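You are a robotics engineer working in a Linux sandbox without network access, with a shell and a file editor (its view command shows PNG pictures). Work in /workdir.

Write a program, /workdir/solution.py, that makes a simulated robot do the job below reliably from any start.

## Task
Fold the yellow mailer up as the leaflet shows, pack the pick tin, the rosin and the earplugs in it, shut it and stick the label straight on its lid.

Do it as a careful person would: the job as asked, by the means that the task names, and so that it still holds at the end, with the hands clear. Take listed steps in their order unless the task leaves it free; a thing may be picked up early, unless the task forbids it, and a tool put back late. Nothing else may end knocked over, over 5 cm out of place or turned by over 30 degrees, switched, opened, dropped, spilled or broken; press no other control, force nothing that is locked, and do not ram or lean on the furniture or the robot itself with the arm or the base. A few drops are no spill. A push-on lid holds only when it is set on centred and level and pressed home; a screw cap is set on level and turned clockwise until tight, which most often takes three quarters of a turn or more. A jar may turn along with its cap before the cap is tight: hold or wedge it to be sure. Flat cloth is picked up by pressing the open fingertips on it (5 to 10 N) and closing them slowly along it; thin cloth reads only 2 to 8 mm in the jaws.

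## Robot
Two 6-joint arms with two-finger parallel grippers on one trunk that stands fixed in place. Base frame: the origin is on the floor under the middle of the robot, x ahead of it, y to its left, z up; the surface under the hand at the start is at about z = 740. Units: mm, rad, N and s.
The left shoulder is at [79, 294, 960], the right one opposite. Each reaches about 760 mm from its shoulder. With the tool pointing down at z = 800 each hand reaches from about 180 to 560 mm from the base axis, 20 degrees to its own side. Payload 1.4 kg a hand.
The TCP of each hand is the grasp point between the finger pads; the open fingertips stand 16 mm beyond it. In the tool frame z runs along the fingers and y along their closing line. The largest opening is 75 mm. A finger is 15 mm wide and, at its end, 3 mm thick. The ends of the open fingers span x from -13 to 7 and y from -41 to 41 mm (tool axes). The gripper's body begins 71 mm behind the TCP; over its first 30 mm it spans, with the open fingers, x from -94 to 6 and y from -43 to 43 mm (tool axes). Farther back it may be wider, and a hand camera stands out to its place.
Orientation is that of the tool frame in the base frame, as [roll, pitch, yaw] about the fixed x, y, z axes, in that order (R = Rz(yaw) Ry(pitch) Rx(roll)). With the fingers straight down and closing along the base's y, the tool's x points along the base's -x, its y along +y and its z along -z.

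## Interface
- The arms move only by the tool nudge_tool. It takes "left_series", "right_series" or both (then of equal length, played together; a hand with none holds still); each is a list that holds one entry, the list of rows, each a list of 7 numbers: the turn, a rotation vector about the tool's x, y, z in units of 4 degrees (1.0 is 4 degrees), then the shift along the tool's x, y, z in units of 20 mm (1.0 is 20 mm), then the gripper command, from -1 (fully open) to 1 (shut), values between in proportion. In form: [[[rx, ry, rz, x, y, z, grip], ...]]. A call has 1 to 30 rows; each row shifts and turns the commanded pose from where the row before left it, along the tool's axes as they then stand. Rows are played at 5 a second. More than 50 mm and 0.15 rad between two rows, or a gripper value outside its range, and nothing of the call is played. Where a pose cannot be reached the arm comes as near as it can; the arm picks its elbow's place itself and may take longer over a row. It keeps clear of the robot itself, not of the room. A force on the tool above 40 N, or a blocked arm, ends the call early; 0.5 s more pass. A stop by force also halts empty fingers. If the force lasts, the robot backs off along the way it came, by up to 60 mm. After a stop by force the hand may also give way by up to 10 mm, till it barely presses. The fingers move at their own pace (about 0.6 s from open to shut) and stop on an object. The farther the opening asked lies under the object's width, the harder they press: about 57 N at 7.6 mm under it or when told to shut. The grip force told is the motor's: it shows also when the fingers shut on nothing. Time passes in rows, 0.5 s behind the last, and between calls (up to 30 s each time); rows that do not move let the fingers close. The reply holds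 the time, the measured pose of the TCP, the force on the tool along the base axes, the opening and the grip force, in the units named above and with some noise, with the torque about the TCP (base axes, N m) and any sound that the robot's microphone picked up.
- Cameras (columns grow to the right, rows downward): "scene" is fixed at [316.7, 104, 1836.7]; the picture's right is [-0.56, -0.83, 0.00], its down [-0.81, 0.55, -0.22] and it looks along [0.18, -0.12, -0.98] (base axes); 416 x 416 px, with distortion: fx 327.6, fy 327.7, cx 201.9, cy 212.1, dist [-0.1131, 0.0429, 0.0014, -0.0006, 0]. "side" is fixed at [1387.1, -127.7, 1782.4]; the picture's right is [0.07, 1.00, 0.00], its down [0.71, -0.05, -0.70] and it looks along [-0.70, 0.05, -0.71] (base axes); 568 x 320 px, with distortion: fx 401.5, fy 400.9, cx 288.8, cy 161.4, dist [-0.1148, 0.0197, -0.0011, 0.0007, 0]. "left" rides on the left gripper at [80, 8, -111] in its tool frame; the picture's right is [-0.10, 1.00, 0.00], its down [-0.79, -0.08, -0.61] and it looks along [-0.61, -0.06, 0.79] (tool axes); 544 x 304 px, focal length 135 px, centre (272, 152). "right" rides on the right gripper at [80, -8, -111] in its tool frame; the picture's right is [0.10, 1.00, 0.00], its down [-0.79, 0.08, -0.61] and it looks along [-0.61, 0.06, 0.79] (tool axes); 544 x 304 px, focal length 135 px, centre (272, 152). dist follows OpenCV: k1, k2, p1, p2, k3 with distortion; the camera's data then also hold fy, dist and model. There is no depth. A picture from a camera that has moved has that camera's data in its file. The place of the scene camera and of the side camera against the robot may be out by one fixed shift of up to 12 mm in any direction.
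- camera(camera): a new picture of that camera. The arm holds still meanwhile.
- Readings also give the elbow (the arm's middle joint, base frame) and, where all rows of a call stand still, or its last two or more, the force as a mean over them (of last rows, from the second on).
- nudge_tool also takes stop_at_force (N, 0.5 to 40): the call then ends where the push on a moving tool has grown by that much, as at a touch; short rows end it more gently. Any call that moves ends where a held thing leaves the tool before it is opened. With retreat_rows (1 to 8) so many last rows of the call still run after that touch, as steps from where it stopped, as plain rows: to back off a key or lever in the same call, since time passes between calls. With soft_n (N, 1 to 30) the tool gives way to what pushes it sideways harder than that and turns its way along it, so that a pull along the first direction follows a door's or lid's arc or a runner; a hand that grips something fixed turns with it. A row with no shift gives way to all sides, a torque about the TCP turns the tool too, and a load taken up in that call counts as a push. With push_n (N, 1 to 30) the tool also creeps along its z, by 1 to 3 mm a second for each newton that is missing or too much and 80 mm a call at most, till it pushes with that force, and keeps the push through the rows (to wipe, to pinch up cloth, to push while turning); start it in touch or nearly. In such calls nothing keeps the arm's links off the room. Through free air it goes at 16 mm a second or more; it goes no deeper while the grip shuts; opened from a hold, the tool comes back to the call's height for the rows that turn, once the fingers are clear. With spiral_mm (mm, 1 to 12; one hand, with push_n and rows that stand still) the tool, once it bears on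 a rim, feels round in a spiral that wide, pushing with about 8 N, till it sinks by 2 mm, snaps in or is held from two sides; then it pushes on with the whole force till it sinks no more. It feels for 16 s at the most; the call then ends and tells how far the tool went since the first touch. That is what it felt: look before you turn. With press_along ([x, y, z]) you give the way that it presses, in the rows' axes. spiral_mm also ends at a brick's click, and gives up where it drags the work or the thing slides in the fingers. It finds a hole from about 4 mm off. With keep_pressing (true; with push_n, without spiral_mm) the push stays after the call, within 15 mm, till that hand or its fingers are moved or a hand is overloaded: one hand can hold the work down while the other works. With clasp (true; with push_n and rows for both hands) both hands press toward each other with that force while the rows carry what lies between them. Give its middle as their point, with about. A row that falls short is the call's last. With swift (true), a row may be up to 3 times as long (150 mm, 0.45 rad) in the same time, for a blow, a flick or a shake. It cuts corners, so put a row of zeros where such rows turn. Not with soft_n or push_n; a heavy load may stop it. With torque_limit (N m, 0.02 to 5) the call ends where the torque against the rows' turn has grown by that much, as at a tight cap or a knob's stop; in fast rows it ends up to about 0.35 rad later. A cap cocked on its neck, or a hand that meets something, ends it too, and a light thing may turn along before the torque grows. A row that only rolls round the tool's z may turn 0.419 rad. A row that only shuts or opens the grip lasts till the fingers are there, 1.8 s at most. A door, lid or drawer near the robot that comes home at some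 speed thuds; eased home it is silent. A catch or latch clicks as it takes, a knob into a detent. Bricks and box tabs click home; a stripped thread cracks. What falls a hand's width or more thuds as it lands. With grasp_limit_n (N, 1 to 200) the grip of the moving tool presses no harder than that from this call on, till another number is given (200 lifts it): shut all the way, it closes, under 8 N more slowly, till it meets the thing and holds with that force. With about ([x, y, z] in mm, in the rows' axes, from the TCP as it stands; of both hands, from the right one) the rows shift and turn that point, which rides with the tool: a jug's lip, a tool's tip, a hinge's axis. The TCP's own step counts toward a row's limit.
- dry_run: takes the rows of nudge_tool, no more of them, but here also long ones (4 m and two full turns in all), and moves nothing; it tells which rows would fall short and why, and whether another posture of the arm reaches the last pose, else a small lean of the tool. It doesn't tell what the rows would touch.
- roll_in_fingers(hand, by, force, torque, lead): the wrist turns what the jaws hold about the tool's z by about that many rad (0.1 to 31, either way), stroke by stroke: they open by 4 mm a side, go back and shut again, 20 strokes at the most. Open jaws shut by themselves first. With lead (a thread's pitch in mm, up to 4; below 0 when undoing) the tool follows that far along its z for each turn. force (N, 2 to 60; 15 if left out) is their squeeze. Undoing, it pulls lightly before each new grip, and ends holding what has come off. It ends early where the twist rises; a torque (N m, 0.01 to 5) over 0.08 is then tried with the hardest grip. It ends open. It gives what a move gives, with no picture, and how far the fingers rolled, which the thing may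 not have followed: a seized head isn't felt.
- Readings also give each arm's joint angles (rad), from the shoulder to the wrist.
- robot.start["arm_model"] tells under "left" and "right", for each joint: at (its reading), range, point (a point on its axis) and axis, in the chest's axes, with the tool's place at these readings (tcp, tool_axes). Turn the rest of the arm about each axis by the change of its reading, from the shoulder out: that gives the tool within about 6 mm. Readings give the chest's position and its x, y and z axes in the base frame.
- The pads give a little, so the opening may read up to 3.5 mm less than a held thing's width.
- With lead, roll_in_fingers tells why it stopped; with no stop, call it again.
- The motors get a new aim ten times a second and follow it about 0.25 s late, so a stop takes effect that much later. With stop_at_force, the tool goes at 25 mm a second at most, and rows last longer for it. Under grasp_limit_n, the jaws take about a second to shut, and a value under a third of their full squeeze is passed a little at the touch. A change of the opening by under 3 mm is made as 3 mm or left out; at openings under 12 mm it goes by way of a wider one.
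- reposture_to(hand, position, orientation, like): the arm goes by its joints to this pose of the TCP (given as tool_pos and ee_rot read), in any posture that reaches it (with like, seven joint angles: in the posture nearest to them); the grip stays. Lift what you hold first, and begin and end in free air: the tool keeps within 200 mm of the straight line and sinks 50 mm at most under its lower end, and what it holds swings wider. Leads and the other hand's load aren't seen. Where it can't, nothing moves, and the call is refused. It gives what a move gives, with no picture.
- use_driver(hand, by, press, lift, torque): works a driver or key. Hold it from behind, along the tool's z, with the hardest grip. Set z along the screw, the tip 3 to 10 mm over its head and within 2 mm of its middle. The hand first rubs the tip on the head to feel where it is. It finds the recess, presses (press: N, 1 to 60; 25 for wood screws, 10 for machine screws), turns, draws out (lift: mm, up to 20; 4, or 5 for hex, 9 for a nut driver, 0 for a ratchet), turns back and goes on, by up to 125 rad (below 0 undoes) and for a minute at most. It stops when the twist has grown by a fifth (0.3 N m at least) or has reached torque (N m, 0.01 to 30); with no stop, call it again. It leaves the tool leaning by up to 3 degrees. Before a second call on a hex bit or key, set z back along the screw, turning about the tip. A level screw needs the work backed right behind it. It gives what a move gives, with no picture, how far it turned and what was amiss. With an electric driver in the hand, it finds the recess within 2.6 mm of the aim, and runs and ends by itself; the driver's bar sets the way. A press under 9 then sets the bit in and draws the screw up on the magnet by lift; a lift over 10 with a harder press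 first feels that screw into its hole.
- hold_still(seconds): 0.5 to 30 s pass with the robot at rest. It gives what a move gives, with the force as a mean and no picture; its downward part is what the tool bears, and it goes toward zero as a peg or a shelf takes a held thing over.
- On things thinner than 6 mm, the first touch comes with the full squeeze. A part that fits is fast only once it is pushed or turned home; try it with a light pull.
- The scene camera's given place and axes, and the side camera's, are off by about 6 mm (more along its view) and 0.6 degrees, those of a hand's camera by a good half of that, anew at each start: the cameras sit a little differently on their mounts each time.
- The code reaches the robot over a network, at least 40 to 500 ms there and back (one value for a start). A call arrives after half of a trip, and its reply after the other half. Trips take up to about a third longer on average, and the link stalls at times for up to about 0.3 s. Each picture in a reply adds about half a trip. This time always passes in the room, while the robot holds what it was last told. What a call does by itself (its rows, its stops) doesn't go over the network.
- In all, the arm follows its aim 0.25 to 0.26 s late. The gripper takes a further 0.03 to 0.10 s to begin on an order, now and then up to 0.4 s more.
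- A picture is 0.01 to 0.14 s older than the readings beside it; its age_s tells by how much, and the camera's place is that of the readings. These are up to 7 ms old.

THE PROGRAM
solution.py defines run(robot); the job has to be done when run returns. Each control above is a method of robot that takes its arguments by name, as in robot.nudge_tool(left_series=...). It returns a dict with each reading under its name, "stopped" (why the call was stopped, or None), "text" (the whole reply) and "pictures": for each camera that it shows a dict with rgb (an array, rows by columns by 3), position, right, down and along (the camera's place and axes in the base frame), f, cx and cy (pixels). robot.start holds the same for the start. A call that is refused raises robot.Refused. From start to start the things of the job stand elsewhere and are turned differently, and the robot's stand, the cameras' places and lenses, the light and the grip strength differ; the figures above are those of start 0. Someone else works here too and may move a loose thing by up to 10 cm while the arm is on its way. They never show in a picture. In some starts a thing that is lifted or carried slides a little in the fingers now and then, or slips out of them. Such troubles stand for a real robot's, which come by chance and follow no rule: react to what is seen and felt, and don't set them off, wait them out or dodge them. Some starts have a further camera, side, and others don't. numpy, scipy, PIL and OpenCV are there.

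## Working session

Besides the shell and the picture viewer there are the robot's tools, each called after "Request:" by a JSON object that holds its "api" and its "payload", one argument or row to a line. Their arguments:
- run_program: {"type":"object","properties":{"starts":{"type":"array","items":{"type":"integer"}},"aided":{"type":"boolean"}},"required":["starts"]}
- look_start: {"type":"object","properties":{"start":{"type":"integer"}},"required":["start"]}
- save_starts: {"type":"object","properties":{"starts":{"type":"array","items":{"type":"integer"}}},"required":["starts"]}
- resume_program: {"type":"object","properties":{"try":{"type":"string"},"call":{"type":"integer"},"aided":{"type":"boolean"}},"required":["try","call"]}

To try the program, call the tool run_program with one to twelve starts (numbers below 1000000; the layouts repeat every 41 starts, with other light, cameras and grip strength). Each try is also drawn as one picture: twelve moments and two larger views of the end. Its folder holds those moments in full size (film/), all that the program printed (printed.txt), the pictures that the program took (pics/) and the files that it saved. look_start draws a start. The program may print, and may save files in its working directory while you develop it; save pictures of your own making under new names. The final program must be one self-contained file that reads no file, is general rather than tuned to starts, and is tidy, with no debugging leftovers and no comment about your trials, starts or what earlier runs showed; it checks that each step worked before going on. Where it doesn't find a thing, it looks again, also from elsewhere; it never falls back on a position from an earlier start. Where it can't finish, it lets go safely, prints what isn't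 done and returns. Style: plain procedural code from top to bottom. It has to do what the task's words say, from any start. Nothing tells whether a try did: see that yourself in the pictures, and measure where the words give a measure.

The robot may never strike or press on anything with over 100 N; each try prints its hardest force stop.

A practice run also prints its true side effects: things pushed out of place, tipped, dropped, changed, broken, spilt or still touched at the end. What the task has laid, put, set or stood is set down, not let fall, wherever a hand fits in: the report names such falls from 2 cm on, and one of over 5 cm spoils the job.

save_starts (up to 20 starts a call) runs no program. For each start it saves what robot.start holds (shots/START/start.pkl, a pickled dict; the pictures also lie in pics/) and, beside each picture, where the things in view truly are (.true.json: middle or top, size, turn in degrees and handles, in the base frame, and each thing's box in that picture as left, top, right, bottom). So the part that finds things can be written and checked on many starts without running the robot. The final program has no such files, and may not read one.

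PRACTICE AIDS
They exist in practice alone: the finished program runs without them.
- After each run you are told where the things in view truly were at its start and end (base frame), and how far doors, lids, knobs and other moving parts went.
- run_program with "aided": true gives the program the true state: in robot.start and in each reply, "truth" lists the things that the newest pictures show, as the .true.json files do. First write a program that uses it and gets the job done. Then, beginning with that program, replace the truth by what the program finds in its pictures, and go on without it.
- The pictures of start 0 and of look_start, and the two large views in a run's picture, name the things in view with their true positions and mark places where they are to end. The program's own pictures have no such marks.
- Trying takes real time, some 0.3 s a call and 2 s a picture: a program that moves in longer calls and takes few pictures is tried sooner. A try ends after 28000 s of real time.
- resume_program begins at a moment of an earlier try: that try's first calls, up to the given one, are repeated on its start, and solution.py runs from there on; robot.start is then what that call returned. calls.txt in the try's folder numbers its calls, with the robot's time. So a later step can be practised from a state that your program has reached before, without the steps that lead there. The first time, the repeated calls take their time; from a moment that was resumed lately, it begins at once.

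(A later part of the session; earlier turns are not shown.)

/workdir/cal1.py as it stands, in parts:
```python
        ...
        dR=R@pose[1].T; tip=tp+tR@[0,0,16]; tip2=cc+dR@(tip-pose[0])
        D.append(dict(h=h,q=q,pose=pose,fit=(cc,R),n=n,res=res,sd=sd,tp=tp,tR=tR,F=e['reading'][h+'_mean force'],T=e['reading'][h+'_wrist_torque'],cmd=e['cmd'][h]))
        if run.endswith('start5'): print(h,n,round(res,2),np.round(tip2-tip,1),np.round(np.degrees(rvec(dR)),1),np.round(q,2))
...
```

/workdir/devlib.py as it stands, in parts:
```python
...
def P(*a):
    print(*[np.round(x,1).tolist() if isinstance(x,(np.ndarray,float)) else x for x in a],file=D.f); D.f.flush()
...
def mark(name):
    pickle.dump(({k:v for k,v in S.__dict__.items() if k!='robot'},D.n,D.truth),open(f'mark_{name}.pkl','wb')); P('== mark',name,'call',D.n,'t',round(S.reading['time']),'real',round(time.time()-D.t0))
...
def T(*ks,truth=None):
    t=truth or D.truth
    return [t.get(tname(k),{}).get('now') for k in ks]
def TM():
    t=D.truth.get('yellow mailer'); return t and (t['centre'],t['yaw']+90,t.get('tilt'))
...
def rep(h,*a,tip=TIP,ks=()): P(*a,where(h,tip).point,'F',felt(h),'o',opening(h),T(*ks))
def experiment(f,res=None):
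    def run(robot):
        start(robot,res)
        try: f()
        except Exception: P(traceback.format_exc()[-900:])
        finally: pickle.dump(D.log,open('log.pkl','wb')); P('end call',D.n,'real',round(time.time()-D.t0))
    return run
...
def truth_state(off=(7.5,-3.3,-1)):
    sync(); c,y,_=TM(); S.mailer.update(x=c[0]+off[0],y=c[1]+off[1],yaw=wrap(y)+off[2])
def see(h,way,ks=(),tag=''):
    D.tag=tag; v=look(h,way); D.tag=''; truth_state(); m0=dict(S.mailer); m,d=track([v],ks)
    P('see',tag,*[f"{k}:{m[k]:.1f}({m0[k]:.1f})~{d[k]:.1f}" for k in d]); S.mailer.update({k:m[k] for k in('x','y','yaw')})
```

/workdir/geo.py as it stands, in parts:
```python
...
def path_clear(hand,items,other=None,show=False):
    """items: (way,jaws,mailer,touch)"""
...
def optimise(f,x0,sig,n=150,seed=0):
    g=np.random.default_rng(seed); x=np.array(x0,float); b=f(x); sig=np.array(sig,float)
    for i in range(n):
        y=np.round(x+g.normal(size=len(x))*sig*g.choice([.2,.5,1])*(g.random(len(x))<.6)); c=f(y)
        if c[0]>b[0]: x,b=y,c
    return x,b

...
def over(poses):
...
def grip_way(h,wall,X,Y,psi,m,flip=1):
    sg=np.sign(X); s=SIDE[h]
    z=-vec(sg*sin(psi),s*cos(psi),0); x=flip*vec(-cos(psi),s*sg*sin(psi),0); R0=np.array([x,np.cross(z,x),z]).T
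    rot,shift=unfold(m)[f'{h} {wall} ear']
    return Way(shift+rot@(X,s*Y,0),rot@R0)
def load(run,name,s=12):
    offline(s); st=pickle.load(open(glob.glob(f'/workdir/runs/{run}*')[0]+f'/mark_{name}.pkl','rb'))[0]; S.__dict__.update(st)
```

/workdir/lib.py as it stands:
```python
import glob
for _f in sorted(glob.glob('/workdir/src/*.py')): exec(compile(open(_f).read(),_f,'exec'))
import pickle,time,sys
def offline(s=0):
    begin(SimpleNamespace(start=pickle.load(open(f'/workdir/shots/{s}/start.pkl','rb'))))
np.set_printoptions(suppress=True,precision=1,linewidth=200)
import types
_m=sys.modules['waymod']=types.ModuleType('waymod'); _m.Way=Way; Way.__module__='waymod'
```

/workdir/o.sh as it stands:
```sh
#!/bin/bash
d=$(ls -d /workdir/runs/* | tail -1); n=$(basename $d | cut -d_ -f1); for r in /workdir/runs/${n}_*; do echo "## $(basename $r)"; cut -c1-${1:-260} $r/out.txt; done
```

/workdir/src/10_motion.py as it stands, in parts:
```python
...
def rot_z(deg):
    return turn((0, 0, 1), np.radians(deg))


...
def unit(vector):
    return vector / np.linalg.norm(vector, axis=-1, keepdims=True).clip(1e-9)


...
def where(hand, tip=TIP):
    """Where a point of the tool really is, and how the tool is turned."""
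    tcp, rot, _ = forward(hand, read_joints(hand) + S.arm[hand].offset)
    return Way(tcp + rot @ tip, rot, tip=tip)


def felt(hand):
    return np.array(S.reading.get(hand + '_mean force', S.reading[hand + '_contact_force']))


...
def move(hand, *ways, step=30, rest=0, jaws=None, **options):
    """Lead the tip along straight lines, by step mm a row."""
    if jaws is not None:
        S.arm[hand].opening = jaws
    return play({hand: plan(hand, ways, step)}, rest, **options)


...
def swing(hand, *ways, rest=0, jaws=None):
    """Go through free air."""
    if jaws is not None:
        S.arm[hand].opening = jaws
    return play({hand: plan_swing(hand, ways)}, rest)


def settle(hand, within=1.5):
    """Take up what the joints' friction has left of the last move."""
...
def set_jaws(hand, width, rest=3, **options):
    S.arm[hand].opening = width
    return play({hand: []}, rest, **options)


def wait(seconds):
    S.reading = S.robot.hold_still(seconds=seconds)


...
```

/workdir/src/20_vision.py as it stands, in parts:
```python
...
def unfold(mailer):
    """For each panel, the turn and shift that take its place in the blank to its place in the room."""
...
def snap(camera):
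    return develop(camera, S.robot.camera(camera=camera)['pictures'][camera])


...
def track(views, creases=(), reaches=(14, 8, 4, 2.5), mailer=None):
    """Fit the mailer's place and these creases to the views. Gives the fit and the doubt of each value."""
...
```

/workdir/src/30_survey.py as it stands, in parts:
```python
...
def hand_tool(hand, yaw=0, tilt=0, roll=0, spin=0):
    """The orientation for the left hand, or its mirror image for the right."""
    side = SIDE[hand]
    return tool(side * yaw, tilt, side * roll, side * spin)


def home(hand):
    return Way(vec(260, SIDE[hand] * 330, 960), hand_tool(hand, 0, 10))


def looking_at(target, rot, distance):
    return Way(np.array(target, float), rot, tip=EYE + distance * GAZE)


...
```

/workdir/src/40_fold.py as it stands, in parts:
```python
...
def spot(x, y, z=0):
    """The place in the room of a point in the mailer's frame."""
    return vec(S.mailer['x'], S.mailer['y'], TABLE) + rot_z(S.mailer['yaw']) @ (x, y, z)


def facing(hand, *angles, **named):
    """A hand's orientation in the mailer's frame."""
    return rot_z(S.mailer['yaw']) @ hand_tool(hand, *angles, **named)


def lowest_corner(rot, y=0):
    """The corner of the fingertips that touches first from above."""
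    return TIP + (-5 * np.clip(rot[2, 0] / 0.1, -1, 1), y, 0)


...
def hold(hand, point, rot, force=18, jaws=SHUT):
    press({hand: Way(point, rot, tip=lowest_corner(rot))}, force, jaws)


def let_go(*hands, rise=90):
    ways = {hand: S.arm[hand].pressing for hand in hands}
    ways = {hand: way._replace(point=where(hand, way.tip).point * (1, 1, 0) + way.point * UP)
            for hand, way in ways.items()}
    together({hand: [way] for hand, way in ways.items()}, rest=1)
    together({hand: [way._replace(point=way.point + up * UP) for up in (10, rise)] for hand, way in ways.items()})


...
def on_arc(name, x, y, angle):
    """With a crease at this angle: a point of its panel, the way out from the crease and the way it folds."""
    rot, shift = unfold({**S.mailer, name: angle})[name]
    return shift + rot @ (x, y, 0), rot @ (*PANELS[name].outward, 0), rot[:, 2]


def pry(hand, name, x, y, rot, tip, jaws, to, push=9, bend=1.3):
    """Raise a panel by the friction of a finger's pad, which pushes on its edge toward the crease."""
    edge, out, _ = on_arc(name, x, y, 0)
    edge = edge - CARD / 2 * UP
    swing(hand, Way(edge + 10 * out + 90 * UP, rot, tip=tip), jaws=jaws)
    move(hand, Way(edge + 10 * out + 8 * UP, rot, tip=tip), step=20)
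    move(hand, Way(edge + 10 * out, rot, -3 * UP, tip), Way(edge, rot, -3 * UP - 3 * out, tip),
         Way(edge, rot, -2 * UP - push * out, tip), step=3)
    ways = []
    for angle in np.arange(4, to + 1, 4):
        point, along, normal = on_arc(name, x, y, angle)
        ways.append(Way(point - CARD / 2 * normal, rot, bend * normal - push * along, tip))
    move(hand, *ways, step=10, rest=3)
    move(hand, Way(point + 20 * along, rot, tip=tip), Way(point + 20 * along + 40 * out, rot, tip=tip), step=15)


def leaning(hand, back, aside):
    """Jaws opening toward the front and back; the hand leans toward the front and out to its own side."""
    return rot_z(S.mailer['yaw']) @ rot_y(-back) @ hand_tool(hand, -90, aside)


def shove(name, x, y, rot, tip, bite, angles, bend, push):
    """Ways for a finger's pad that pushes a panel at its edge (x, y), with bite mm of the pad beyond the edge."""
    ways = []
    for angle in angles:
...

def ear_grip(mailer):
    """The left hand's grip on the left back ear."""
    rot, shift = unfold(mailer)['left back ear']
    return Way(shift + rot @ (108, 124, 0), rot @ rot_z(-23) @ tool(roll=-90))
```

View /workdir/v/m.png

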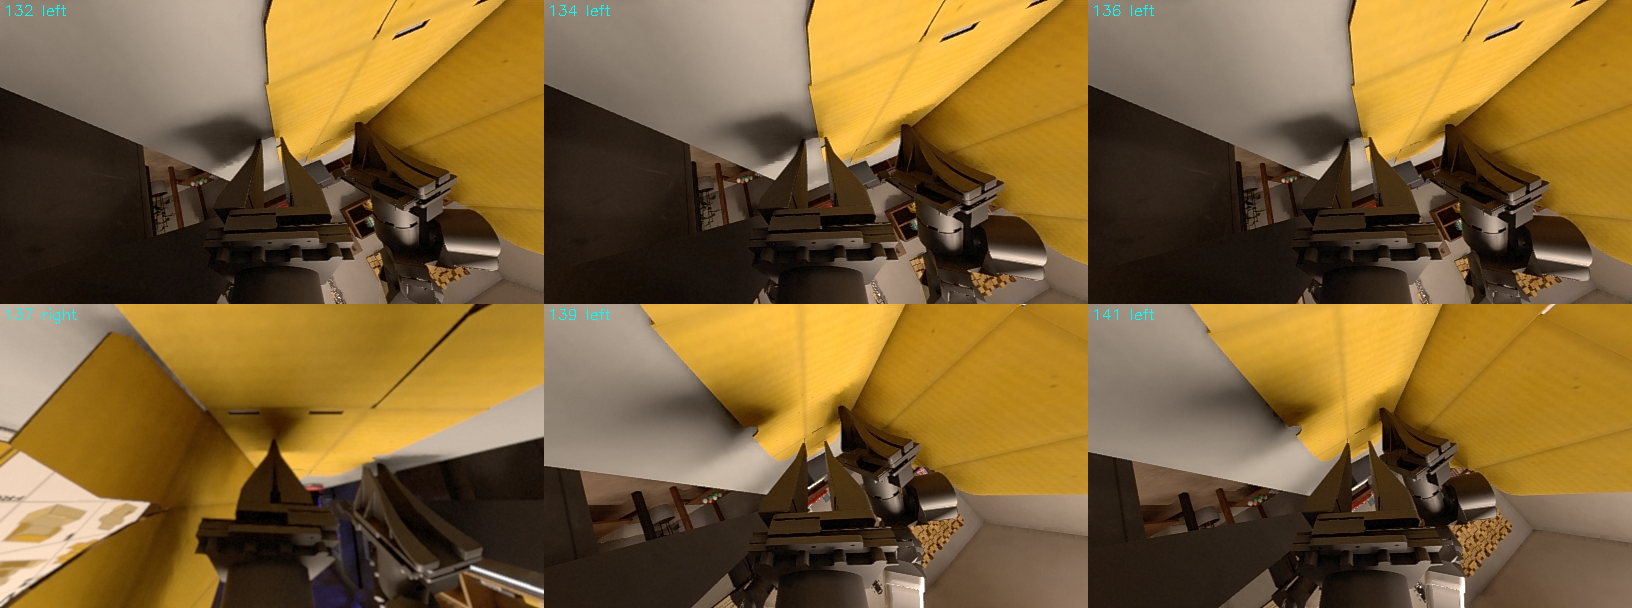

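```bash
cd /workdir
cat >> devlib.py <<'E'
def loc(p): return rot_z(-S.mailer['yaw'])@(p-spot(0,0,0))
E
cat > solution.py <<'E'
exec(open('/workdir/devlib.py').read())
def dpry(hand,name,x,y,rot,tip,jaws,to,push,bend,ks):
    def r(t): P('  ',t,loc(where(hand,tip).point),'F',felt(hand))
    edge,out,_=on_arc(name,x,y,0); edge=edge-CARD/2*UP
    swing(hand,Way(edge+8*out+50*UP,rot,tip=tip),jaws=jaws)
    move(hand,Way(edge+5*out+9*UP,rot,tip=tip),step=15,rest=1); settle(hand,1)
    v=snap(hand); m,d=track([v],()); P('  trk',loc(vec(m['x'],m['y'],740)),m['yaw']-S.mailer['yaw'],TM()[0]); S.mailer.update(m)
    edge,out,_=on_arc(name,x,y,0); edge=edge-CARD/2*UP; r('above')
    move(hand,Way(edge+3*out+UP,rot,-UP,tip),step=2,rest=1); r('down')
    edge[2]=where(hand,tip).point[2]
    for i in range(6):
        move(hand,Way(edge,rot,-1*UP-3*out,tip),step=2,rest=1); r('edge')
        if felt(hand)[2]<5: break
        edge=edge+UP*min(1.5,(felt(hand)[2]-2)/4)
    move(hand,Way(edge,rot,-3*UP-push*out,tip),step=3,rest=1); r('push')
    ways=[]
    for angle in (3,6,9):
        point,along,normal=on_arc(name,x,y,angle); ways.append(Way(point-CARD/2*normal,rot,bend*normal-push*along,tip))
    move(hand,*ways,step=10,rest=1); snap(hand); r(f'up {T(name)}')
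    move(hand,Way(edge+3*UP,rot,tip=tip),Way(edge+15*out+12*UP,rot,tip=tip),Way(edge+15*out+50*UP,rot,tip=tip),step=15)
def exp():
    h='left'; ks=('front','left front ear'); snap(h); truth_state()
    for back,aside,jaws,Y in ((20,35,20,25),(20,20,30,40),(10,30,60,40),(6,20,75,60),(12,10,40,80)):
        R=leaning(h,back,aside); tip=lowest_corner(R,-jaws/2); P('--',back,aside,jaws)
        dpry(h,'front',-132.5,Y,R,tip,jaws,70,9,2.0,ks)
    mark('pried')
run=experiment(exp,('034','pried'))
E
```

```text
(no output)
```

Request:
{"api": "resume_program", "payload": {
  "try": "034_start12",
  "call": 127,
  "aided": true
}}

```text
start 12: the program ran to its end; ended at 342 s after 58 calls; force stops 0; side effects: merch mailer is still touched; picture: runs/036_start12/film.png
truly, at the start (base frame, mm): yellow mailer middle [334.0, 1.0, 741.0], turned -89.0 degrees; pick tin middle [260.0, 361.0, 748.0], turned -108.0 degrees; yellow mailer inside top [338.0, 1.0, 743.0], turned -89.0 degrees; rosin middle [469.0, 374.0, 748.0], turned -80.0 degrees; earplugs middle [374.0, 350.0, 748.0], turned -97.0 degrees; label middle [342.0, -362.0, 815.0], turned -102.0 degrees; yellow mailer left inner wall middle [330.0, 221.0, 741.0], turned to 0.0 degrees (shut 90.0, open 0.0); yellow mailer left wall top middle [330.0, 181.0, 741.0], turned to 0.0 degrees (shut 90.0, open 0.0); yellow mailer front wall middle [238.0, -1.0, 741.0], turned to 0.0 degrees (shut 90.0, open 0.0); yellow mailer right front ear middle [241.0, -128.0, 741.0], turned to -0.0 degrees (shut 90.0, open 0.0); yellow mailer left outer wall middle [331.0, 141.0, 741.0], turned to -0.0 degrees (shut 90.0, open 0.0); yellow mailer right outer wall middle [336.0, -140.0, 741.0],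 turned to -0.0 degrees (shut 90.0, open 0.0); yellow mailer left back ear middle [426.0, 129.0, 741.0], turned to 0.0 degrees (shut 90.0, open 0.0); yellow mailer right wall top middle [337.0, -180.0, 741.0], turned to 0.0 degrees (shut 90.0, open 0.0); yellow mailer back wall middle [430.0, 2.0, 741.0], turned to -0.0 degrees (shut 90.0, open 0.0); yellow mailer left front ear middle [237.0, 125.0, 741.0], turned to -0.0 degrees (shut 90.0, open 0.0)
truly, at the end (base frame, mm): yellow mailer middle [430.0, 2.0, 741.0], turned -100.0 degrees; pick tin middle [260.0, 361.0, 748.0], turned -108.0 degrees; yellow mailer inside top [434.0, 1.0, 743.0], turned -100.0 degrees; rosin middle [469.0, 374.0, 748.0], turned -80.0 degrees; earplugs middle [374.0, 350.0, 748.0], turned -97.0 degrees; label middle [342.0, -362.0, 815.0], turned -102.0 degrees; yellow mailer back wall middle [496.0, -10.0, 778.0], turned to 76.9 degrees (shut 90.0, open 0.0); yellow mailer right outer wall middle [405.0, -136.0, 742.0], turned to 0.0 degrees (shut 90.0, open 0.0); yellow mailer right back ear middle [477.0, -135.0, 775.0], turned to -7.3 degrees (shut 90.0, open 0.0); yellow mailer left front ear middle [359.0, 143.0, 742.0], turned to 0.9 degrees (shut 90.0, open 0.0); yellow mailer front wall middle [336.0, 19.0, 741.0], turned to 0.0 degrees (shut 90.0, open 0.0); yellow mailer right front ear middle [314.0, -106.0, 742.0], turned to 0.9 degrees (shut 90.0, open 0.0); yellow mailer right wall top middle [398.0, -176.0, 742.0], turned to -0.1 degrees (shut 90.0, open 0.0); yellow mailer lid middle [517.0, -14.0, 870.0], turned to 0.1 degrees (shut 90.0, open 0.0); yellow mailer right lid wing middle [496.0, -131.0, 869.0], turned to 0.0 degrees (shut 90.0, open 0.0); yellow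 mailer right inner wall middle [391.0, -215.0, 742.0], turned to 0.1 degrees (shut 90.0, open 0.0)
truly, parts that move: yellow mailer left inner wall turns from 90 (shut) to 0 (open) degrees: 0 at the start, 0 to 0.1 on the way, 0.1 at the end; yellow mailer left wall top turns from 90 (shut) to 0 (open) degrees: 0 at the start, -0.1 to 0 on the way, -0.1 at the end; yellow mailer front wall turns from 90 (shut) to 0 (open) degrees: 0 at the start, 0 to 1.2 on the way, 0 at the end; yellow mailer right front ear turns from 90 (shut) to 0 (open) degrees: -0 at the start, -0 to 0.9 on the way, 0.9 at the end; yellow mailer left outer wall turns from 90 (shut) to 0 (open) degrees: -0 at the start, -0 to -0 on the way, 0 at the end; yellow mailer right outer wall turns from 90 (shut) to 0 (open) degrees: -0 at the start, -0 to -0 on the way, 0 at the end; yellow mailer left back ear turns from 90 (shut) to 0 (open) degrees: 0 at the start, -0.1 to 0 on the way, -0.1 at the end; yellow mailer right wall top turns from 90 (shut) to 0 (open) degrees: 0 at the start, -0.1 to 0 on the way, -0.1 at the end
```

```bash
cd /workdir; ./o.sh
```

```text
## 036_start12
-- 20 35 20
  trk [1.6, -4.7, 0.0] 0.7 [399.0, 2.0, 741.0]
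   above [-141.7, 34.9, 7.6] F [-0.1, -1.1, -0.6]
   down [-139.6, 31.2, 2.0] F [-4.9, 8.3, 14.2]
   edge [-137.3, 31.7, 1.7] F [-10.4, 8.8, 17.3]
   edge [-131.1, 30.1, 4.5] F [-2.6, 0.7, 0.4]
   push [-90.5, 26.6, 21.4] F [-0.3, 0.2, -1.2]
   up [0.0] [-77.4, 12.2, 46.2] F [-0.3, 0.5, -1.7]
-- 20 20 30
  trk [0.5, 2.4, 0.0] 0.1 [399.0, 2.0, 741.0]
   above [-138.5, 38.1, 8.3] F [0.1, 0.7, -1.0]
   down [-138.1, 43.6, 1.7] F [-3.2, -0.3, 7.3]
   edge [-131.7, 43.6, 2.1] F [-3.1, 1.2, 2.2]
   push [-129.2, 43.8, 2.4] F [-10.1, 1.4, 5.4]
   up [0.0] [-83.1, 27.3, 39.3] F [-0.1, -0.6, -1.5]
-- 10 30 60
  trk [3.7, 0.8, 0.0] -2.0 [403.0, 3.0, 741.0]
   above [-142.6, 35.1, 8.7] F [0.9, -0.7, -0.6]
   down [-139.0, 41.3, 1.0] F [-1.5, 1.6, 4.2]
   edge [-130.6, 41.4, 1.2] F [-2.8, 0.7, 0.4]
   push [-128.1, 42.3, 0.3] F [-9.5, 1.5, 2.4]
   up [1.2] [-64.5, 21.7, 42.3] F [-1.6, 0.8, 1.2]
-- 6 20 75
  trk [7.7, -2.1, 0.0] -2.9 [411.0, 3.0, 741.0]
   above [-147.8, 55.1, 8.7] F [-0.8, 1.1, -1.4]
   down [-137.2, 60.2, 0.3] F [-2.6, 0.7, 1.3]
   edge [-131.3, 59.0, 0.1] F [-5.3, 0.8, 3.1]
   push [-113.1, 60.5, 0.3] F [-6.6, 2.1, 1.0]
   up [0.0] [-59.7, 38.1, 35.8] F [0.3, -1.5, -0.9]
-- 12 10 40
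  trk [12.6, 0.3, 0.0] -6.8 [424.0, 3.0, 741.0]
   above [-158.9, 62.1, 8.3] F [-0.9, 1.4, 0.3]
   down [-139.5, 77.6, 0.3] F [-2.9, 0.0, 3.1]
   edge [-131.7, 78.3, 0.4] F [-5.1, 2.0, 3.3]
   push [-120.4, 77.9, 2.3] F [-8.4, 3.1, 5.7]
   up [0.0] [-58.2, 60.1, 43.0] F [-0.6, -0.3, -1.7]
== mark pried call 185 t 342 real 159
end call 185 real 159
```

```bash
cd /workdir
cat > t.py <<'E'
from geo import *
load('032','back')
h='right'; S.mailer.update({'back':80,'left back ear':0,'left wing':0})
K=(0,30,60,90,120,146)
def run(x,show=False):
    X,Y,psi=x[:3]; it=[]
    if not(-118<=X<=-85 and 118<=Y<=140): return (-99,'')
    for a in (0,15,30,45,60,75,90,105,120,133,146):
        m={**S.mailer,'front':a,'right front ear':np.interp(a,K,x[3:])}
        it.append((grip_way(h,'front',X,Y,psi,m,FL),24 if a==0 else 3,m,['right front ear']+['table']*(a==0)))
    return path_clear(h,it,show=show)
FL=int(sys.argv[1])
for yaw,xs in ((20,(370,400)),(10,(400,430)),(30,(360,390))):
    S.mailer['yaw']=yaw
    f=over([(x,0) for x in xs])(run)
    x,b=optimise(f,[-108,124,28,42,38,27,8,-10,-17],[5,4,8,6,6,8,8,8,8],n=130); print(FL,yaw,xs,x,b,flush=True)
E
(timeout 560 python t.py 1 > a.txt & timeout 560 python t.py -1 > b.txt; wait); cat a.txt b.txt
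```

```text
1 20 (370, 400) [-116.  137.   32.   30.   39.   41.  -19.  -26.  -26.] (11.8, 'joint', 10)
1 10 (400, 430) [-118.  132.   32.   39.   31.   37.   -3.  -21.  -18.] (13.0, 'f+/right inner', 6)
1 30 (360, 390) [-108.  124.   28.   42.   38.   27.    8.  -10.  -17.] (-99, 'reach', 6)
-1 20 (370, 400) [-108.  124.   28.   42.   38.   27.    8.  -10.  -17.] (-99, 'reach', 0)
-1 10 (400, 430) [-108.  124.   28.   42.   38.   27.    8.  -10.  -17.] (-99, 'reach', 0)
-1 30 (360, 390) [-108.  124.   28.   42.   38.   27.    8.  -10.  -17.] (-99, 'reach', 0)
```

```bash
cd /workdir; cat > t.py <<'E'
from geo import *
load('032','back')
h='right'; S.mailer.update({'back':80,'left back ear':0,'left wing':0})
K=(0,30,60,90,120,146)
def run(x,show=False):
    X,Y,psi=x[:3]; it=[]
    for a in (0,15,30,45,60,75,90,105,120,133,146):
        m={**S.mailer,'front':a,'right front ear':np.interp(a,K,x[3:])}
        it.append((grip_way(h,'front',X,Y,psi,m,1),24 if a==0 else 3,m,['right front ear']+['table']*(a==0)))
    return path_clear(h,it,show=show)
x=[-113,128,31,40,36,25,0,-20,-24]
S.mailer.update(x=390,y=0,yaw=18); run(x,True)
for y in (-40,0,40):
  for yaw in (5,12,19,26):
    r=[]
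    for X in (350,375,400,425,450):
        S.mailer.update(x=X,y=y,yaw=yaw); c=run(x); r.append(f'{c[0]:.0f}{c[1][:6]}{c[2]}'.ljust(13))
    print(y,yaw,*r)
print('back')
h='left'; S.mailer.update({'front':0})
def runb():
    it=[]
    for a in (0,15,30,45,60,75,90,105,120,133,146):
        m={**S.mailer,'back':a,'left back ear':np.interp(a,(0,30,60,90,120,155),(42,38,27,8,-10,-17))}
        it.append((ear_grip(m),24 if a==0 else 3,m,['left back ear']+['table']*(a==0)))
    return path_clear(h,it)
for y in (-40,0,40):
  for yaw in (5,12,19,26):
    r=[]
    for X in (325,350,375,400,425):
        S.mailer.update(x=X,y=y,yaw=yaw); c=runb(); r.append(f'{c[0]:.0f}{c[1][:6]}{c[2]}'.ljust(13))
    print(y,yaw,*r)
E
python t.py
```

```text
0 (16.5, 'f+/right front ear') [  1.  32. 149. -29.  39.  11.]
1 (8.7, 'f-/right front ear') [  2.  30. 136.  -1.  42.  12.]
2 (8.7, 'f+/right front ear') [  3.  35. 122.  22.  44.  15.]
3 (8.7, 'f-/right front ear') [  3.  44. 108.  40.  43.  19.]
4 (8.7, 'f+/right front ear') [ 2. 52. 95. 55. 43. 25.]
5 (7.4, 'f-/right inner') [ 0. 57. 93. 59. 39. 37.]
6 (6.1, 'f+/right inner') [-1. 56. 97. 56. 36. 56.]
7 (5.2, 'f+/right inner') [ -1.  54. 100.  53.  37.  76.]
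8 (8.7, 'f-/right front ear') [  0.  50. 103.  50.  40.  97.]
9 (8.7, 'f+/right front ear') [  2.  55.  93.  62.  43. 104.]
10 (8.7, 'f+/right front ear') [  3.  61.  81.  74.  46. 111.]
-40 5 -99reach0     -99reach10    -99reach10    -99reach10    -99reach10   
-40 12 5f+/rig7      5f+/rig7      5f+/rig7      5f+/rig7      5f+/rig7     
-40 19 5f+/rig7      5f+/rig7      5f+/rig7      -99reach10    -99reach10   
-40 26 5f+/rig7      -99reach10    -99reach10    -99reach5     -99reach4    
0 5 -99reach0     -99reach8     -99reach8     -99reach8     -99reach8    
0 12 -99reach10    -99reach10    -99reach10    -99reach10    -99reach10   
0 19 5f+/rig7      5f+/rig7      5f+/rig7      -99reach10    -99reach10   
0 26 5f+/rig7      -99reach10    -99reach10    -99reach5     -99reach4    
40 5 -99reach0     -99reach8     -99reach8     -99reach8     -99reach8    
40 12 -99reach8     -99reach8     -99reach9     -99reach9     -99reach9    
40 19 -99reach10    -99reach10    -99reach10    3joint10      -99reach10   
40 26 5f+/rig7      5f+/rig7      -99reach10    -99reach10    -99reach5    
back
-40 5 -8f-/lef7     -8f-/lef7     -99reach0     -99reach0     -99reach0    
-40 12 -99reach10    -8f-/lef7     -8f-/lef7     -8f-/lef7     -99reach0    
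-40 19 -99reach9     -99reach10    -8f-/lef7     -8f-/lef7     -8f-/lef7    
-40 26 -99reach7     -99reach9     -99reach10    -99reach10    -8f-/lef7    
0 5 -8f-/lef7     -8f-/lef7     -99reach0     -99reach0     -99reach0    
0 12 -99reach10    -8f-/lef7     -8f-/lef7     -8f-/lef7     -99reach0    
0 19 -99reach9     -99reach10    -99reach10    -8f-/lef7     -8f-/lef7    
0 26 -99reach8     -99reach9     -99reach10    -99reach10    -8f-/lef7    
40 5 -8f-/lef7     -99reach0     -99reach0     -99reach0     -99reach0    
40 12 -8f-/lef7     -8f-/lef7     -8f-/lef7     -99reach0     -99reach0    
40 19 -99reach9     -99reach10    -8f-/lef7     -8f-/lef7     -8f-/lef7    
40 26 -99reach7     -99reach9     -99reach10    -99reach10    -8f-/lef7    
```

```bash
cd /workdir; python - <<'E'
s=open('src/40_fold.py').read()
a=s.index('def pry('); b=s.index('def leaning(')
s=s[:a]+'''def pry(hand, name, x, y, rot, tip, jaws, to, push=9, bend=1.3):
    """Raise a panel by the friction of a finger's pad, which pushes on its edge toward the crease."""
    edge, out, _ = on_arc(name, x, y, 0)
    edge = edge - CARD / 2 * UP
    swing(hand, Way(edge + 8 * out + 90 * UP, rot, tip=tip), jaws=jaws)
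    move(hand, Way(edge + 6 * out + 9 * UP, rot, tip=tip), step=20, rest=1)
    settle(hand)
    move(hand, Way(edge + 5 * out + UP, rot, -UP, tip), step=2, rest=1)
    edge[2] = where(hand, tip).point[2]
    for _ in range(5):
        move(hand, Way(edge, rot, -UP - 3 * out, tip), step=2, rest=1)
        if felt(hand)[2] < 6:
            break
        edge = edge + 0.7 * UP
    move(hand, Way(edge, rot, -3 * UP - push * out, tip), step=3, rest=1)
    ways = []
    for angle in np.arange(4, to + 1, 4):
        point, along, normal = on_arc(name, x, y, angle)
        ways.append(Way(point - CARD / 2 * normal, rot, bend * normal - push * along, tip))
    move(hand, *ways, step=10, rest=3)
    move(hand, Way(point + 20 * along, rot, tip=tip), Way(point + 20 * along + 40 * out, rot, tip=tip), step=15)


'''+s[b:s.index('def ear_grip(')]+'''# Which hand raises a wall by its ear, where and how askew it pinches, and the ear's angle on the way.
STROKE = (0, 30, 60, 90, 120, 146)
RAISING = {'back': ('left', (108, 124, 0), 23, (42, 38, 27, 8, -10, -15)),
           'front': ('right', (-113, -128, 0), 31, (40, 37, 30, 6, -17, -24))}


def ear_grip(wall, angle):
    """The grip on a wall's ear when the wall stands at this angle."""
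    hand, point, askew, bends = RAISING[wall]
    ear = f'{hand} {wall} ear'
    rot, shift = unfold({**S.mailer, wall: angle, ear: np.interp(angle, STROKE, bends)})[ear]
    return Way(shift + rot @ point, rot @ rot_z(-askew) @ hand_tool(hand, roll=-90))
'''
open('src/40_fold.py','w').write(s)
E
cat > solution.py <<'E'
exec(open('/workdir/devlib.py').read())
def exp():
    h='right'; o='left'; ks=('front','back','right front ear','left front ear','right back ear')
    snap('side'); truth_state(); P(S.mailer['x'],S.mailer['y'],S.mailer['yaw'])
    swing(o,home(o))
    hold(o,spot(-15,0,3),facing(o,-70,35),20,75); rep(o,'hold')
    see(h,looking_at(spot(-60,-100,10),facing(h,-40,0,-20),220),('back',))
    R=facing(h,0,0,-8,0); tip=lowest_corner(R,-37.5)
    pry(h,'right front ear',-95,-155,R,tip,75,56); snap(h); rep(h,'pried',ks=ks); P(TM())
    see(h,looking_at(spot(-60,-100,10),facing(h,-40,0,-20),220),('right front ear',))
    mark('ear')
    g=ear_grip('front',0); back=-unit(g.rot[:,2]*(1,1,0))
    swing(h,g._replace(point=g.point+35*back+35*UP),jaws=26); move(h,g._replace(point=g.point+38*back),step=15); move(h,g,step=6); settle(h); snap(h); rep(h,'at',g.point,ks=ks)
    set_jaws(h,0,rest=6); snap(h); rep(h,'shut',ks=ks)
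    let_go(o); swing(o,home(o))
    mark('pinch')
    def st(a0,a1):
        W=[ear_grip('front',a)._replace(force=-4*UP) for a in np.linspace(a0,a1,int(abs(a1-a0)/4)+1)[1:]]
        move(h,*W,step=10,rest=1); return W[-1]
    for a0,a1 in ((0,30),(30,60),(60,90),(90,120),(120,146)):
        w=st(a0,a1); snap('side'); rep(h,a1,w.point,ks=ks); P('   ',TM(),np.array(S.reading[h+'_wrist_torque'])*10)
    wait(12); snap('side'); rep(h,'held',ks=ks)
    w=st(146,90); snap('side'); rep(h,'back',ks=ks); P(TM())
    set_jaws(h,20,rest=3); move(h,w._replace(point=w.point-60*w.rot[:,2],force=vec(0,0,0)),step=15); snap(h); snap('side'); rep(h,'off',ks=ks); P(TM())
    mark('front')
run=experiment(exp,('032','back'))
E
```

```text
(no output)
```

Request:
{"api": "resume_program", "payload": {
  "try": "032_start12",
  "call": 95,
  "aided": true
}}

```text
start 12: the program ran to its end; ended at 258 s after 38 calls; force stops 0; side effects: merch mailer right inner is still touched; picture: runs/037_start12/film.png
truly, at the start (base frame, mm): yellow mailer middle [334.0, 1.0, 741.0], turned -89.0 degrees; pick tin middle [260.0, 361.0, 748.0], turned -108.0 degrees; yellow mailer inside top [338.0, 1.0, 743.0], turned -89.0 degrees; rosin middle [469.0, 374.0, 748.0], turned -80.0 degrees; earplugs middle [374.0, 350.0, 748.0], turned -97.0 degrees; label middle [342.0, -362.0, 815.0], turned -102.0 degrees; yellow mailer left inner wall middle [330.0, 221.0, 741.0], turned to 0.0 degrees (shut 90.0, open 0.0); yellow mailer left wall top middle [330.0, 181.0, 741.0], turned to 0.0 degrees (shut 90.0, open 0.0); yellow mailer front wall middle [238.0, -1.0, 741.0], turned to 0.0 degrees (shut 90.0, open 0.0); yellow mailer right front ear middle [241.0, -128.0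, 741.0], turned to -0.0 degrees (shut 90.0, open 0.0); yellow mailer left outer wall middle [331.0, 141.0, 741.0], turned to -0.0 degrees (shut 90.0, open 0.0); yellow mailer right outer wall middle [336.0, -140.0, 741.0], turned to -0.0 degrees (shut 90.0, open 0.0); yellow mailer left back ear middle [426.0, 129.0, 741.0], turned to 0.0 degrees (shut 90.0, open 0.0); yellow mailer right wall top middle [337.0, -180.0, 741.0], turned to 0.0 degrees (shut 90.0, open 0.0); yellow mailer back wall middle [430.0, 2.0, 741.0], turned to -0.0 degrees (shut 90.0, open 0.0); yellow mailer left front ear middle [237.0, 125.0, 741.0], turned to -0.0 degrees (shut 90.0, open 0.0)
truly, at the end (base frame, mm): yellow mailer middle [602.0, -11.0, 742.0], turned -104.0 degrees; pick tin middle [260.0, 361.0, 748.0], turned -108.0 degrees; yellow mailer inside top [606.0, -12.0, 743.0], turned -104.0 degrees; rosin middle [469.0, 374.0, 748.0], turned -80.0 degrees; earplugs middle [374.0, 350.0, 748.0], turned -97.0 degrees; label middle [342.0, -362.0, 815.0], turned -102.0 degrees; yellow mailer right front ear middle [479.0, -111.0, 742.0], turned to 0.0 degrees (shut 90.0, open 0.0); yellow mailer right outer wall middle [568.0, -147.0, 742.0], turned to -0.0 degrees (shut 90.0, open 0.0); yellow mailer right wall top middle [558.0, -187.0, 741.0], turned to -0.0 degrees (shut 90.0, open 0.0); yellow mailer right inner wall middle [548.0, -225.0, 741.0], turned to 0.0 degrees (shut 90.0, open 0.0); yellow mailer right back ear middle [635.0, -150.0, 777.0], turned to -7.5 degrees (shut 90.0, open 0.0); yellow mailer right lid wing middle [632.0, -142.0, 872.0], turned to 1.5 degrees (shut 90.0, open 0.0); yellow mailer front wall middle [509.0, 12.0, 742.0], turned to 0.0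 degrees (shut 90.0, open 0.0); yellow mailer back wall middle [663.0, -26.0, 779.0], turned to 84.5 degrees (shut 90.0, open 0.0); yellow mailer lid middle [662.0, -26.0, 872.0], turned to 10.2 degrees (shut 90.0, open 0.0); yellow mailer tuck flap middle [668.0, -28.0, 961.0], turned to -24.7 degrees (shut 90.0, open 0.0)
truly, parts that move: yellow mailer left inner wall turns from 90 (shut) to 0 (open) degrees: 0 at the start, 0 to 0 on the way, -0 at the end; yellow mailer left wall top turns from 90 (shut) to 0 (open) degrees: 0 at the start, 0 to 0 on the way, 0 at the end; yellow mailer front wall turns from 90 (shut) to 0 (open) degrees: 0 at the start, -0.1 to 1.1 on the way, 0 at the end; yellow mailer right front ear turns from 90 (shut) to 0 (open) degrees: -0 at the start, -0 to 6.2 on the way, 0 at the end; yellow mailer left outer wall turns from 90 (shut) to 0 (open) degrees: -0 at the start, -1.6 to 1.5 on the way, 0.9 at the end; yellow mailer right outer wall turns from 90 (shut) to 0 (open) degrees: -0 at the start, -0 to 3.3 on the way, -0 at the end; yellow mailer left back ear turns from 90 (shut) to 0 (open) degrees: 0 at the start, -10.1 to 0 on the way, -10.1 at the end; yellow mailer right wall top turns from 90 (shut) to 0 (open) degrees: 0 at the start, 0 to 1 on the way, -0 at the end
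```

```bash
cd /workdir; ./o.sh; python mont.py - -9:
```

```text
## 037_start12
399.5 -7.3 20.0
hold [416.0, 33.7, 740.9] F [2.7, 13.5, 25.2] o 75.0 []
see  x:525.3(527.5)~0.4 y:-73.9(-76.3)~0.3 yaw:-23.2(-24.0)~0.2 back:141.0(140.5)~0.4
pried [382.2, -169.9, 810.8] F [-0.4, 0.7, 0.4] o 75.0 [1.0, 85.5, 1.2, 0.9, -7.5]
([604.0, -12.0, 741.0], -14.0, 0)
see  x:613.9(611.5)~0.9 y:-23.0(-15.3)~1.1 yaw:-16.7(-15.0)~0.3 right front ear:-2.5(1.2)~1.7
== mark ear call 115 t 228 real 66
at [470.8, -106.9, 759.5] [471.8, -105.3, 761.1] F [0.1, -0.2, 0.3] o 26.5 [0.2, 85.4, -0.0, 0.9, -7.5]
shut [470.8, -105.2, 760.7] F [0.6, 0.2, -0.7] o 0.0 [0.2, 85.4, -0.0, 0.9, -7.5]
== mark pinch call 127 t 250 real 88
30 [485.5, -112.2, 783.1] [473.8, -120.2, 760.9] F [-1.9, 0.6, 1.0] o 0.0 [-0.1, 85.2, -0.0, 0.9, -7.5]
    ([604.0, -12.0, 742.0], -14.0, 0) [-0.6, -0.7, 0.2]
60 [507.4, -120.8, 795.3] [500.1, -126.6, 773.0] F [-2.7, 0.7, 1.2] o 0.0 [-0.1, 85.2, -0.0, 0.9, -7.5]
    ([604.0, -12.0, 742.0], -14.0, 0) [0.4, -0.8, 0.1]
90 [523.5, -129.3, 795.5] [523.0, -134.5, 779.6] F [2.4, -0.5, 0.1] o 0.0 [0.0, 84.5, 0.0, 0.9, -7.5]
    ([602.0, -11.0, 742.0], -14.0, 0) [-2.3, -0.1, 0.6]
Traceback (most recent call last):
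  File "<string>", line 48, in run
  File "solution.py", line 21, in exp
    w=st(a0,a1); snap('side'); rep(h,a1,w.point,ks=ks); P('   ',TM(),np.array(S.reading[h+'_wrist_torque'])*10)
  File "solution.py", line 19, in st
    move(h,*W,step=10,rest=1); return W[-1]
    ~~~~^^^^^^^^^^^^^^^^^^^^^
  File "/workdir/src/10_motion.py", line 230, in move
    return play({hand: plan(hand, ways, step)}, rest, **options)
                       ~~~~^^^^^^^^^^^^^^^^^^
  File "/workdir/src/10_motion.py", line 190, in plan
    raise GiveUp(f'the {hand} hand cannot reach {np.round(between.point)}')
<run_path>.GiveUp: the right hand cannot reach [ 528. -131.  795.]

end call 133 real 100
```

View /workdir/v/m.png

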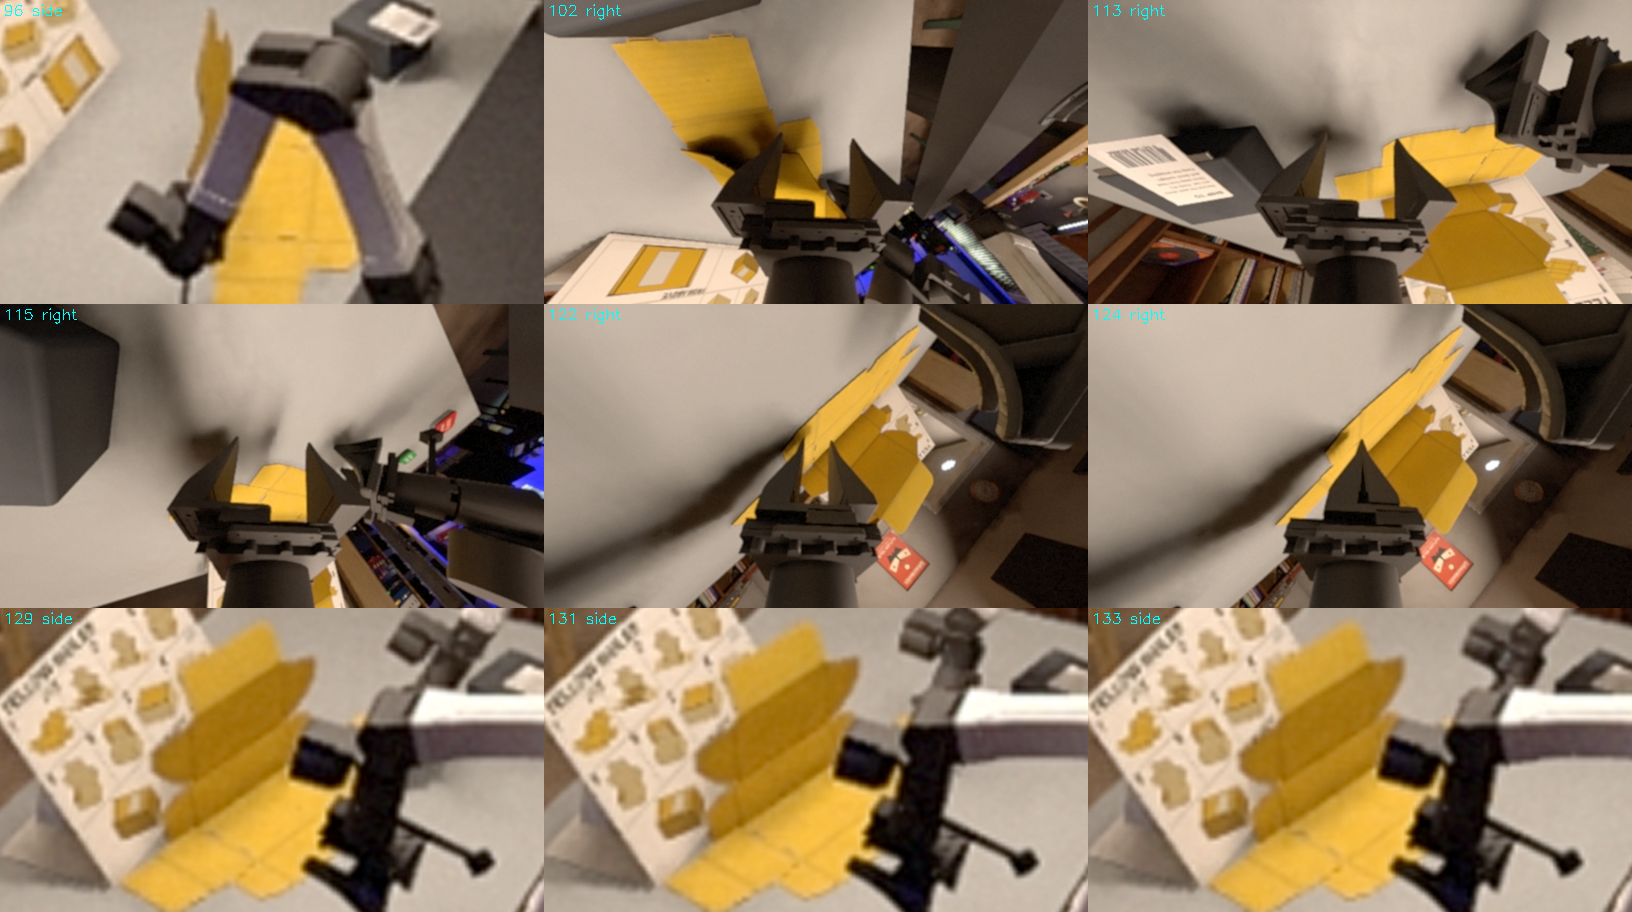

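```bash
cd /workdir
cat > t.py <<'E'
from lib import *
offline(12); a=S.arm['left']; print(a.at,a.points,np.round(a.axes,2),a.tcp,a.rot,np.degrees(a.limits),sep='\n')
print([ (p-a.tcp)@a.rot for p in a.points])
d=pickle.load(open('runs/034_start12/dry.pkl','rb')); import collections; print(collections.Counter(x[5][:50] for x in d))
L=pickle.load(open('runs/037_start12/log.pkl','rb'))
for e in L:
    if e['n'] in(96,129): pickle.dump(e,open(f'v/e{e["n"]}.pkl','wb'))
E
python t.py; cat truth.py | head -30
```

```text
[-0.   0.3  1.6  1.3  1.6 -0. ]
[[  60.   300.1  919.3]
 [  80.   300.6  960.2]
 [ 154.7  302.6 1213.4]
 [ 406.3  309.4 1195.5]
 [ 444.5  310.5 1120.9]
 [ 404.5  309.4 1086.2]]
[[ 0.  0. -1.]
 [-0.  1.  0.]
 [-0.  1.  0.]
 [-0.  1.  0.]
 [ 1.  0. -0.]
 [ 0.  0.  1.]]
[358.3 309.9 955.9]
[[-1.  0. -0.]
 [ 0.  1. -0.]
 [ 0. -0. -1.]]
[[-148.  173.]
 [ -88.  118.]
 [   2.  175.]
 [ -88.   88.]
 [   2.  178.]
 [-118.  118.]]
[array([297.5, -13. ,  41.5]), array([278.2, -12.3,   0.3]), array([ 207.7,   -9.6, -254.1]), array([ -44.1,   -0.1, -240.4]), array([ -83.5,    1.5, -166.4]), array([ -44.1,   -0. , -131. ])]
Counter({'the arm would meet the other arm': 57, '': 12, "the arm would meet the robot's body": 1})
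import json,glob,pickle,numpy as np
def things(s):
    th={}
    for f in glob.glob(f'/workdir/shots/{s}/pics/*.true.json'):
        for t in json.load(open(f))['things']: th[t['name']]=t
    return th
def start(s): return pickle.load(open(f'/workdir/shots/{s}/start.pkl','rb'))
```

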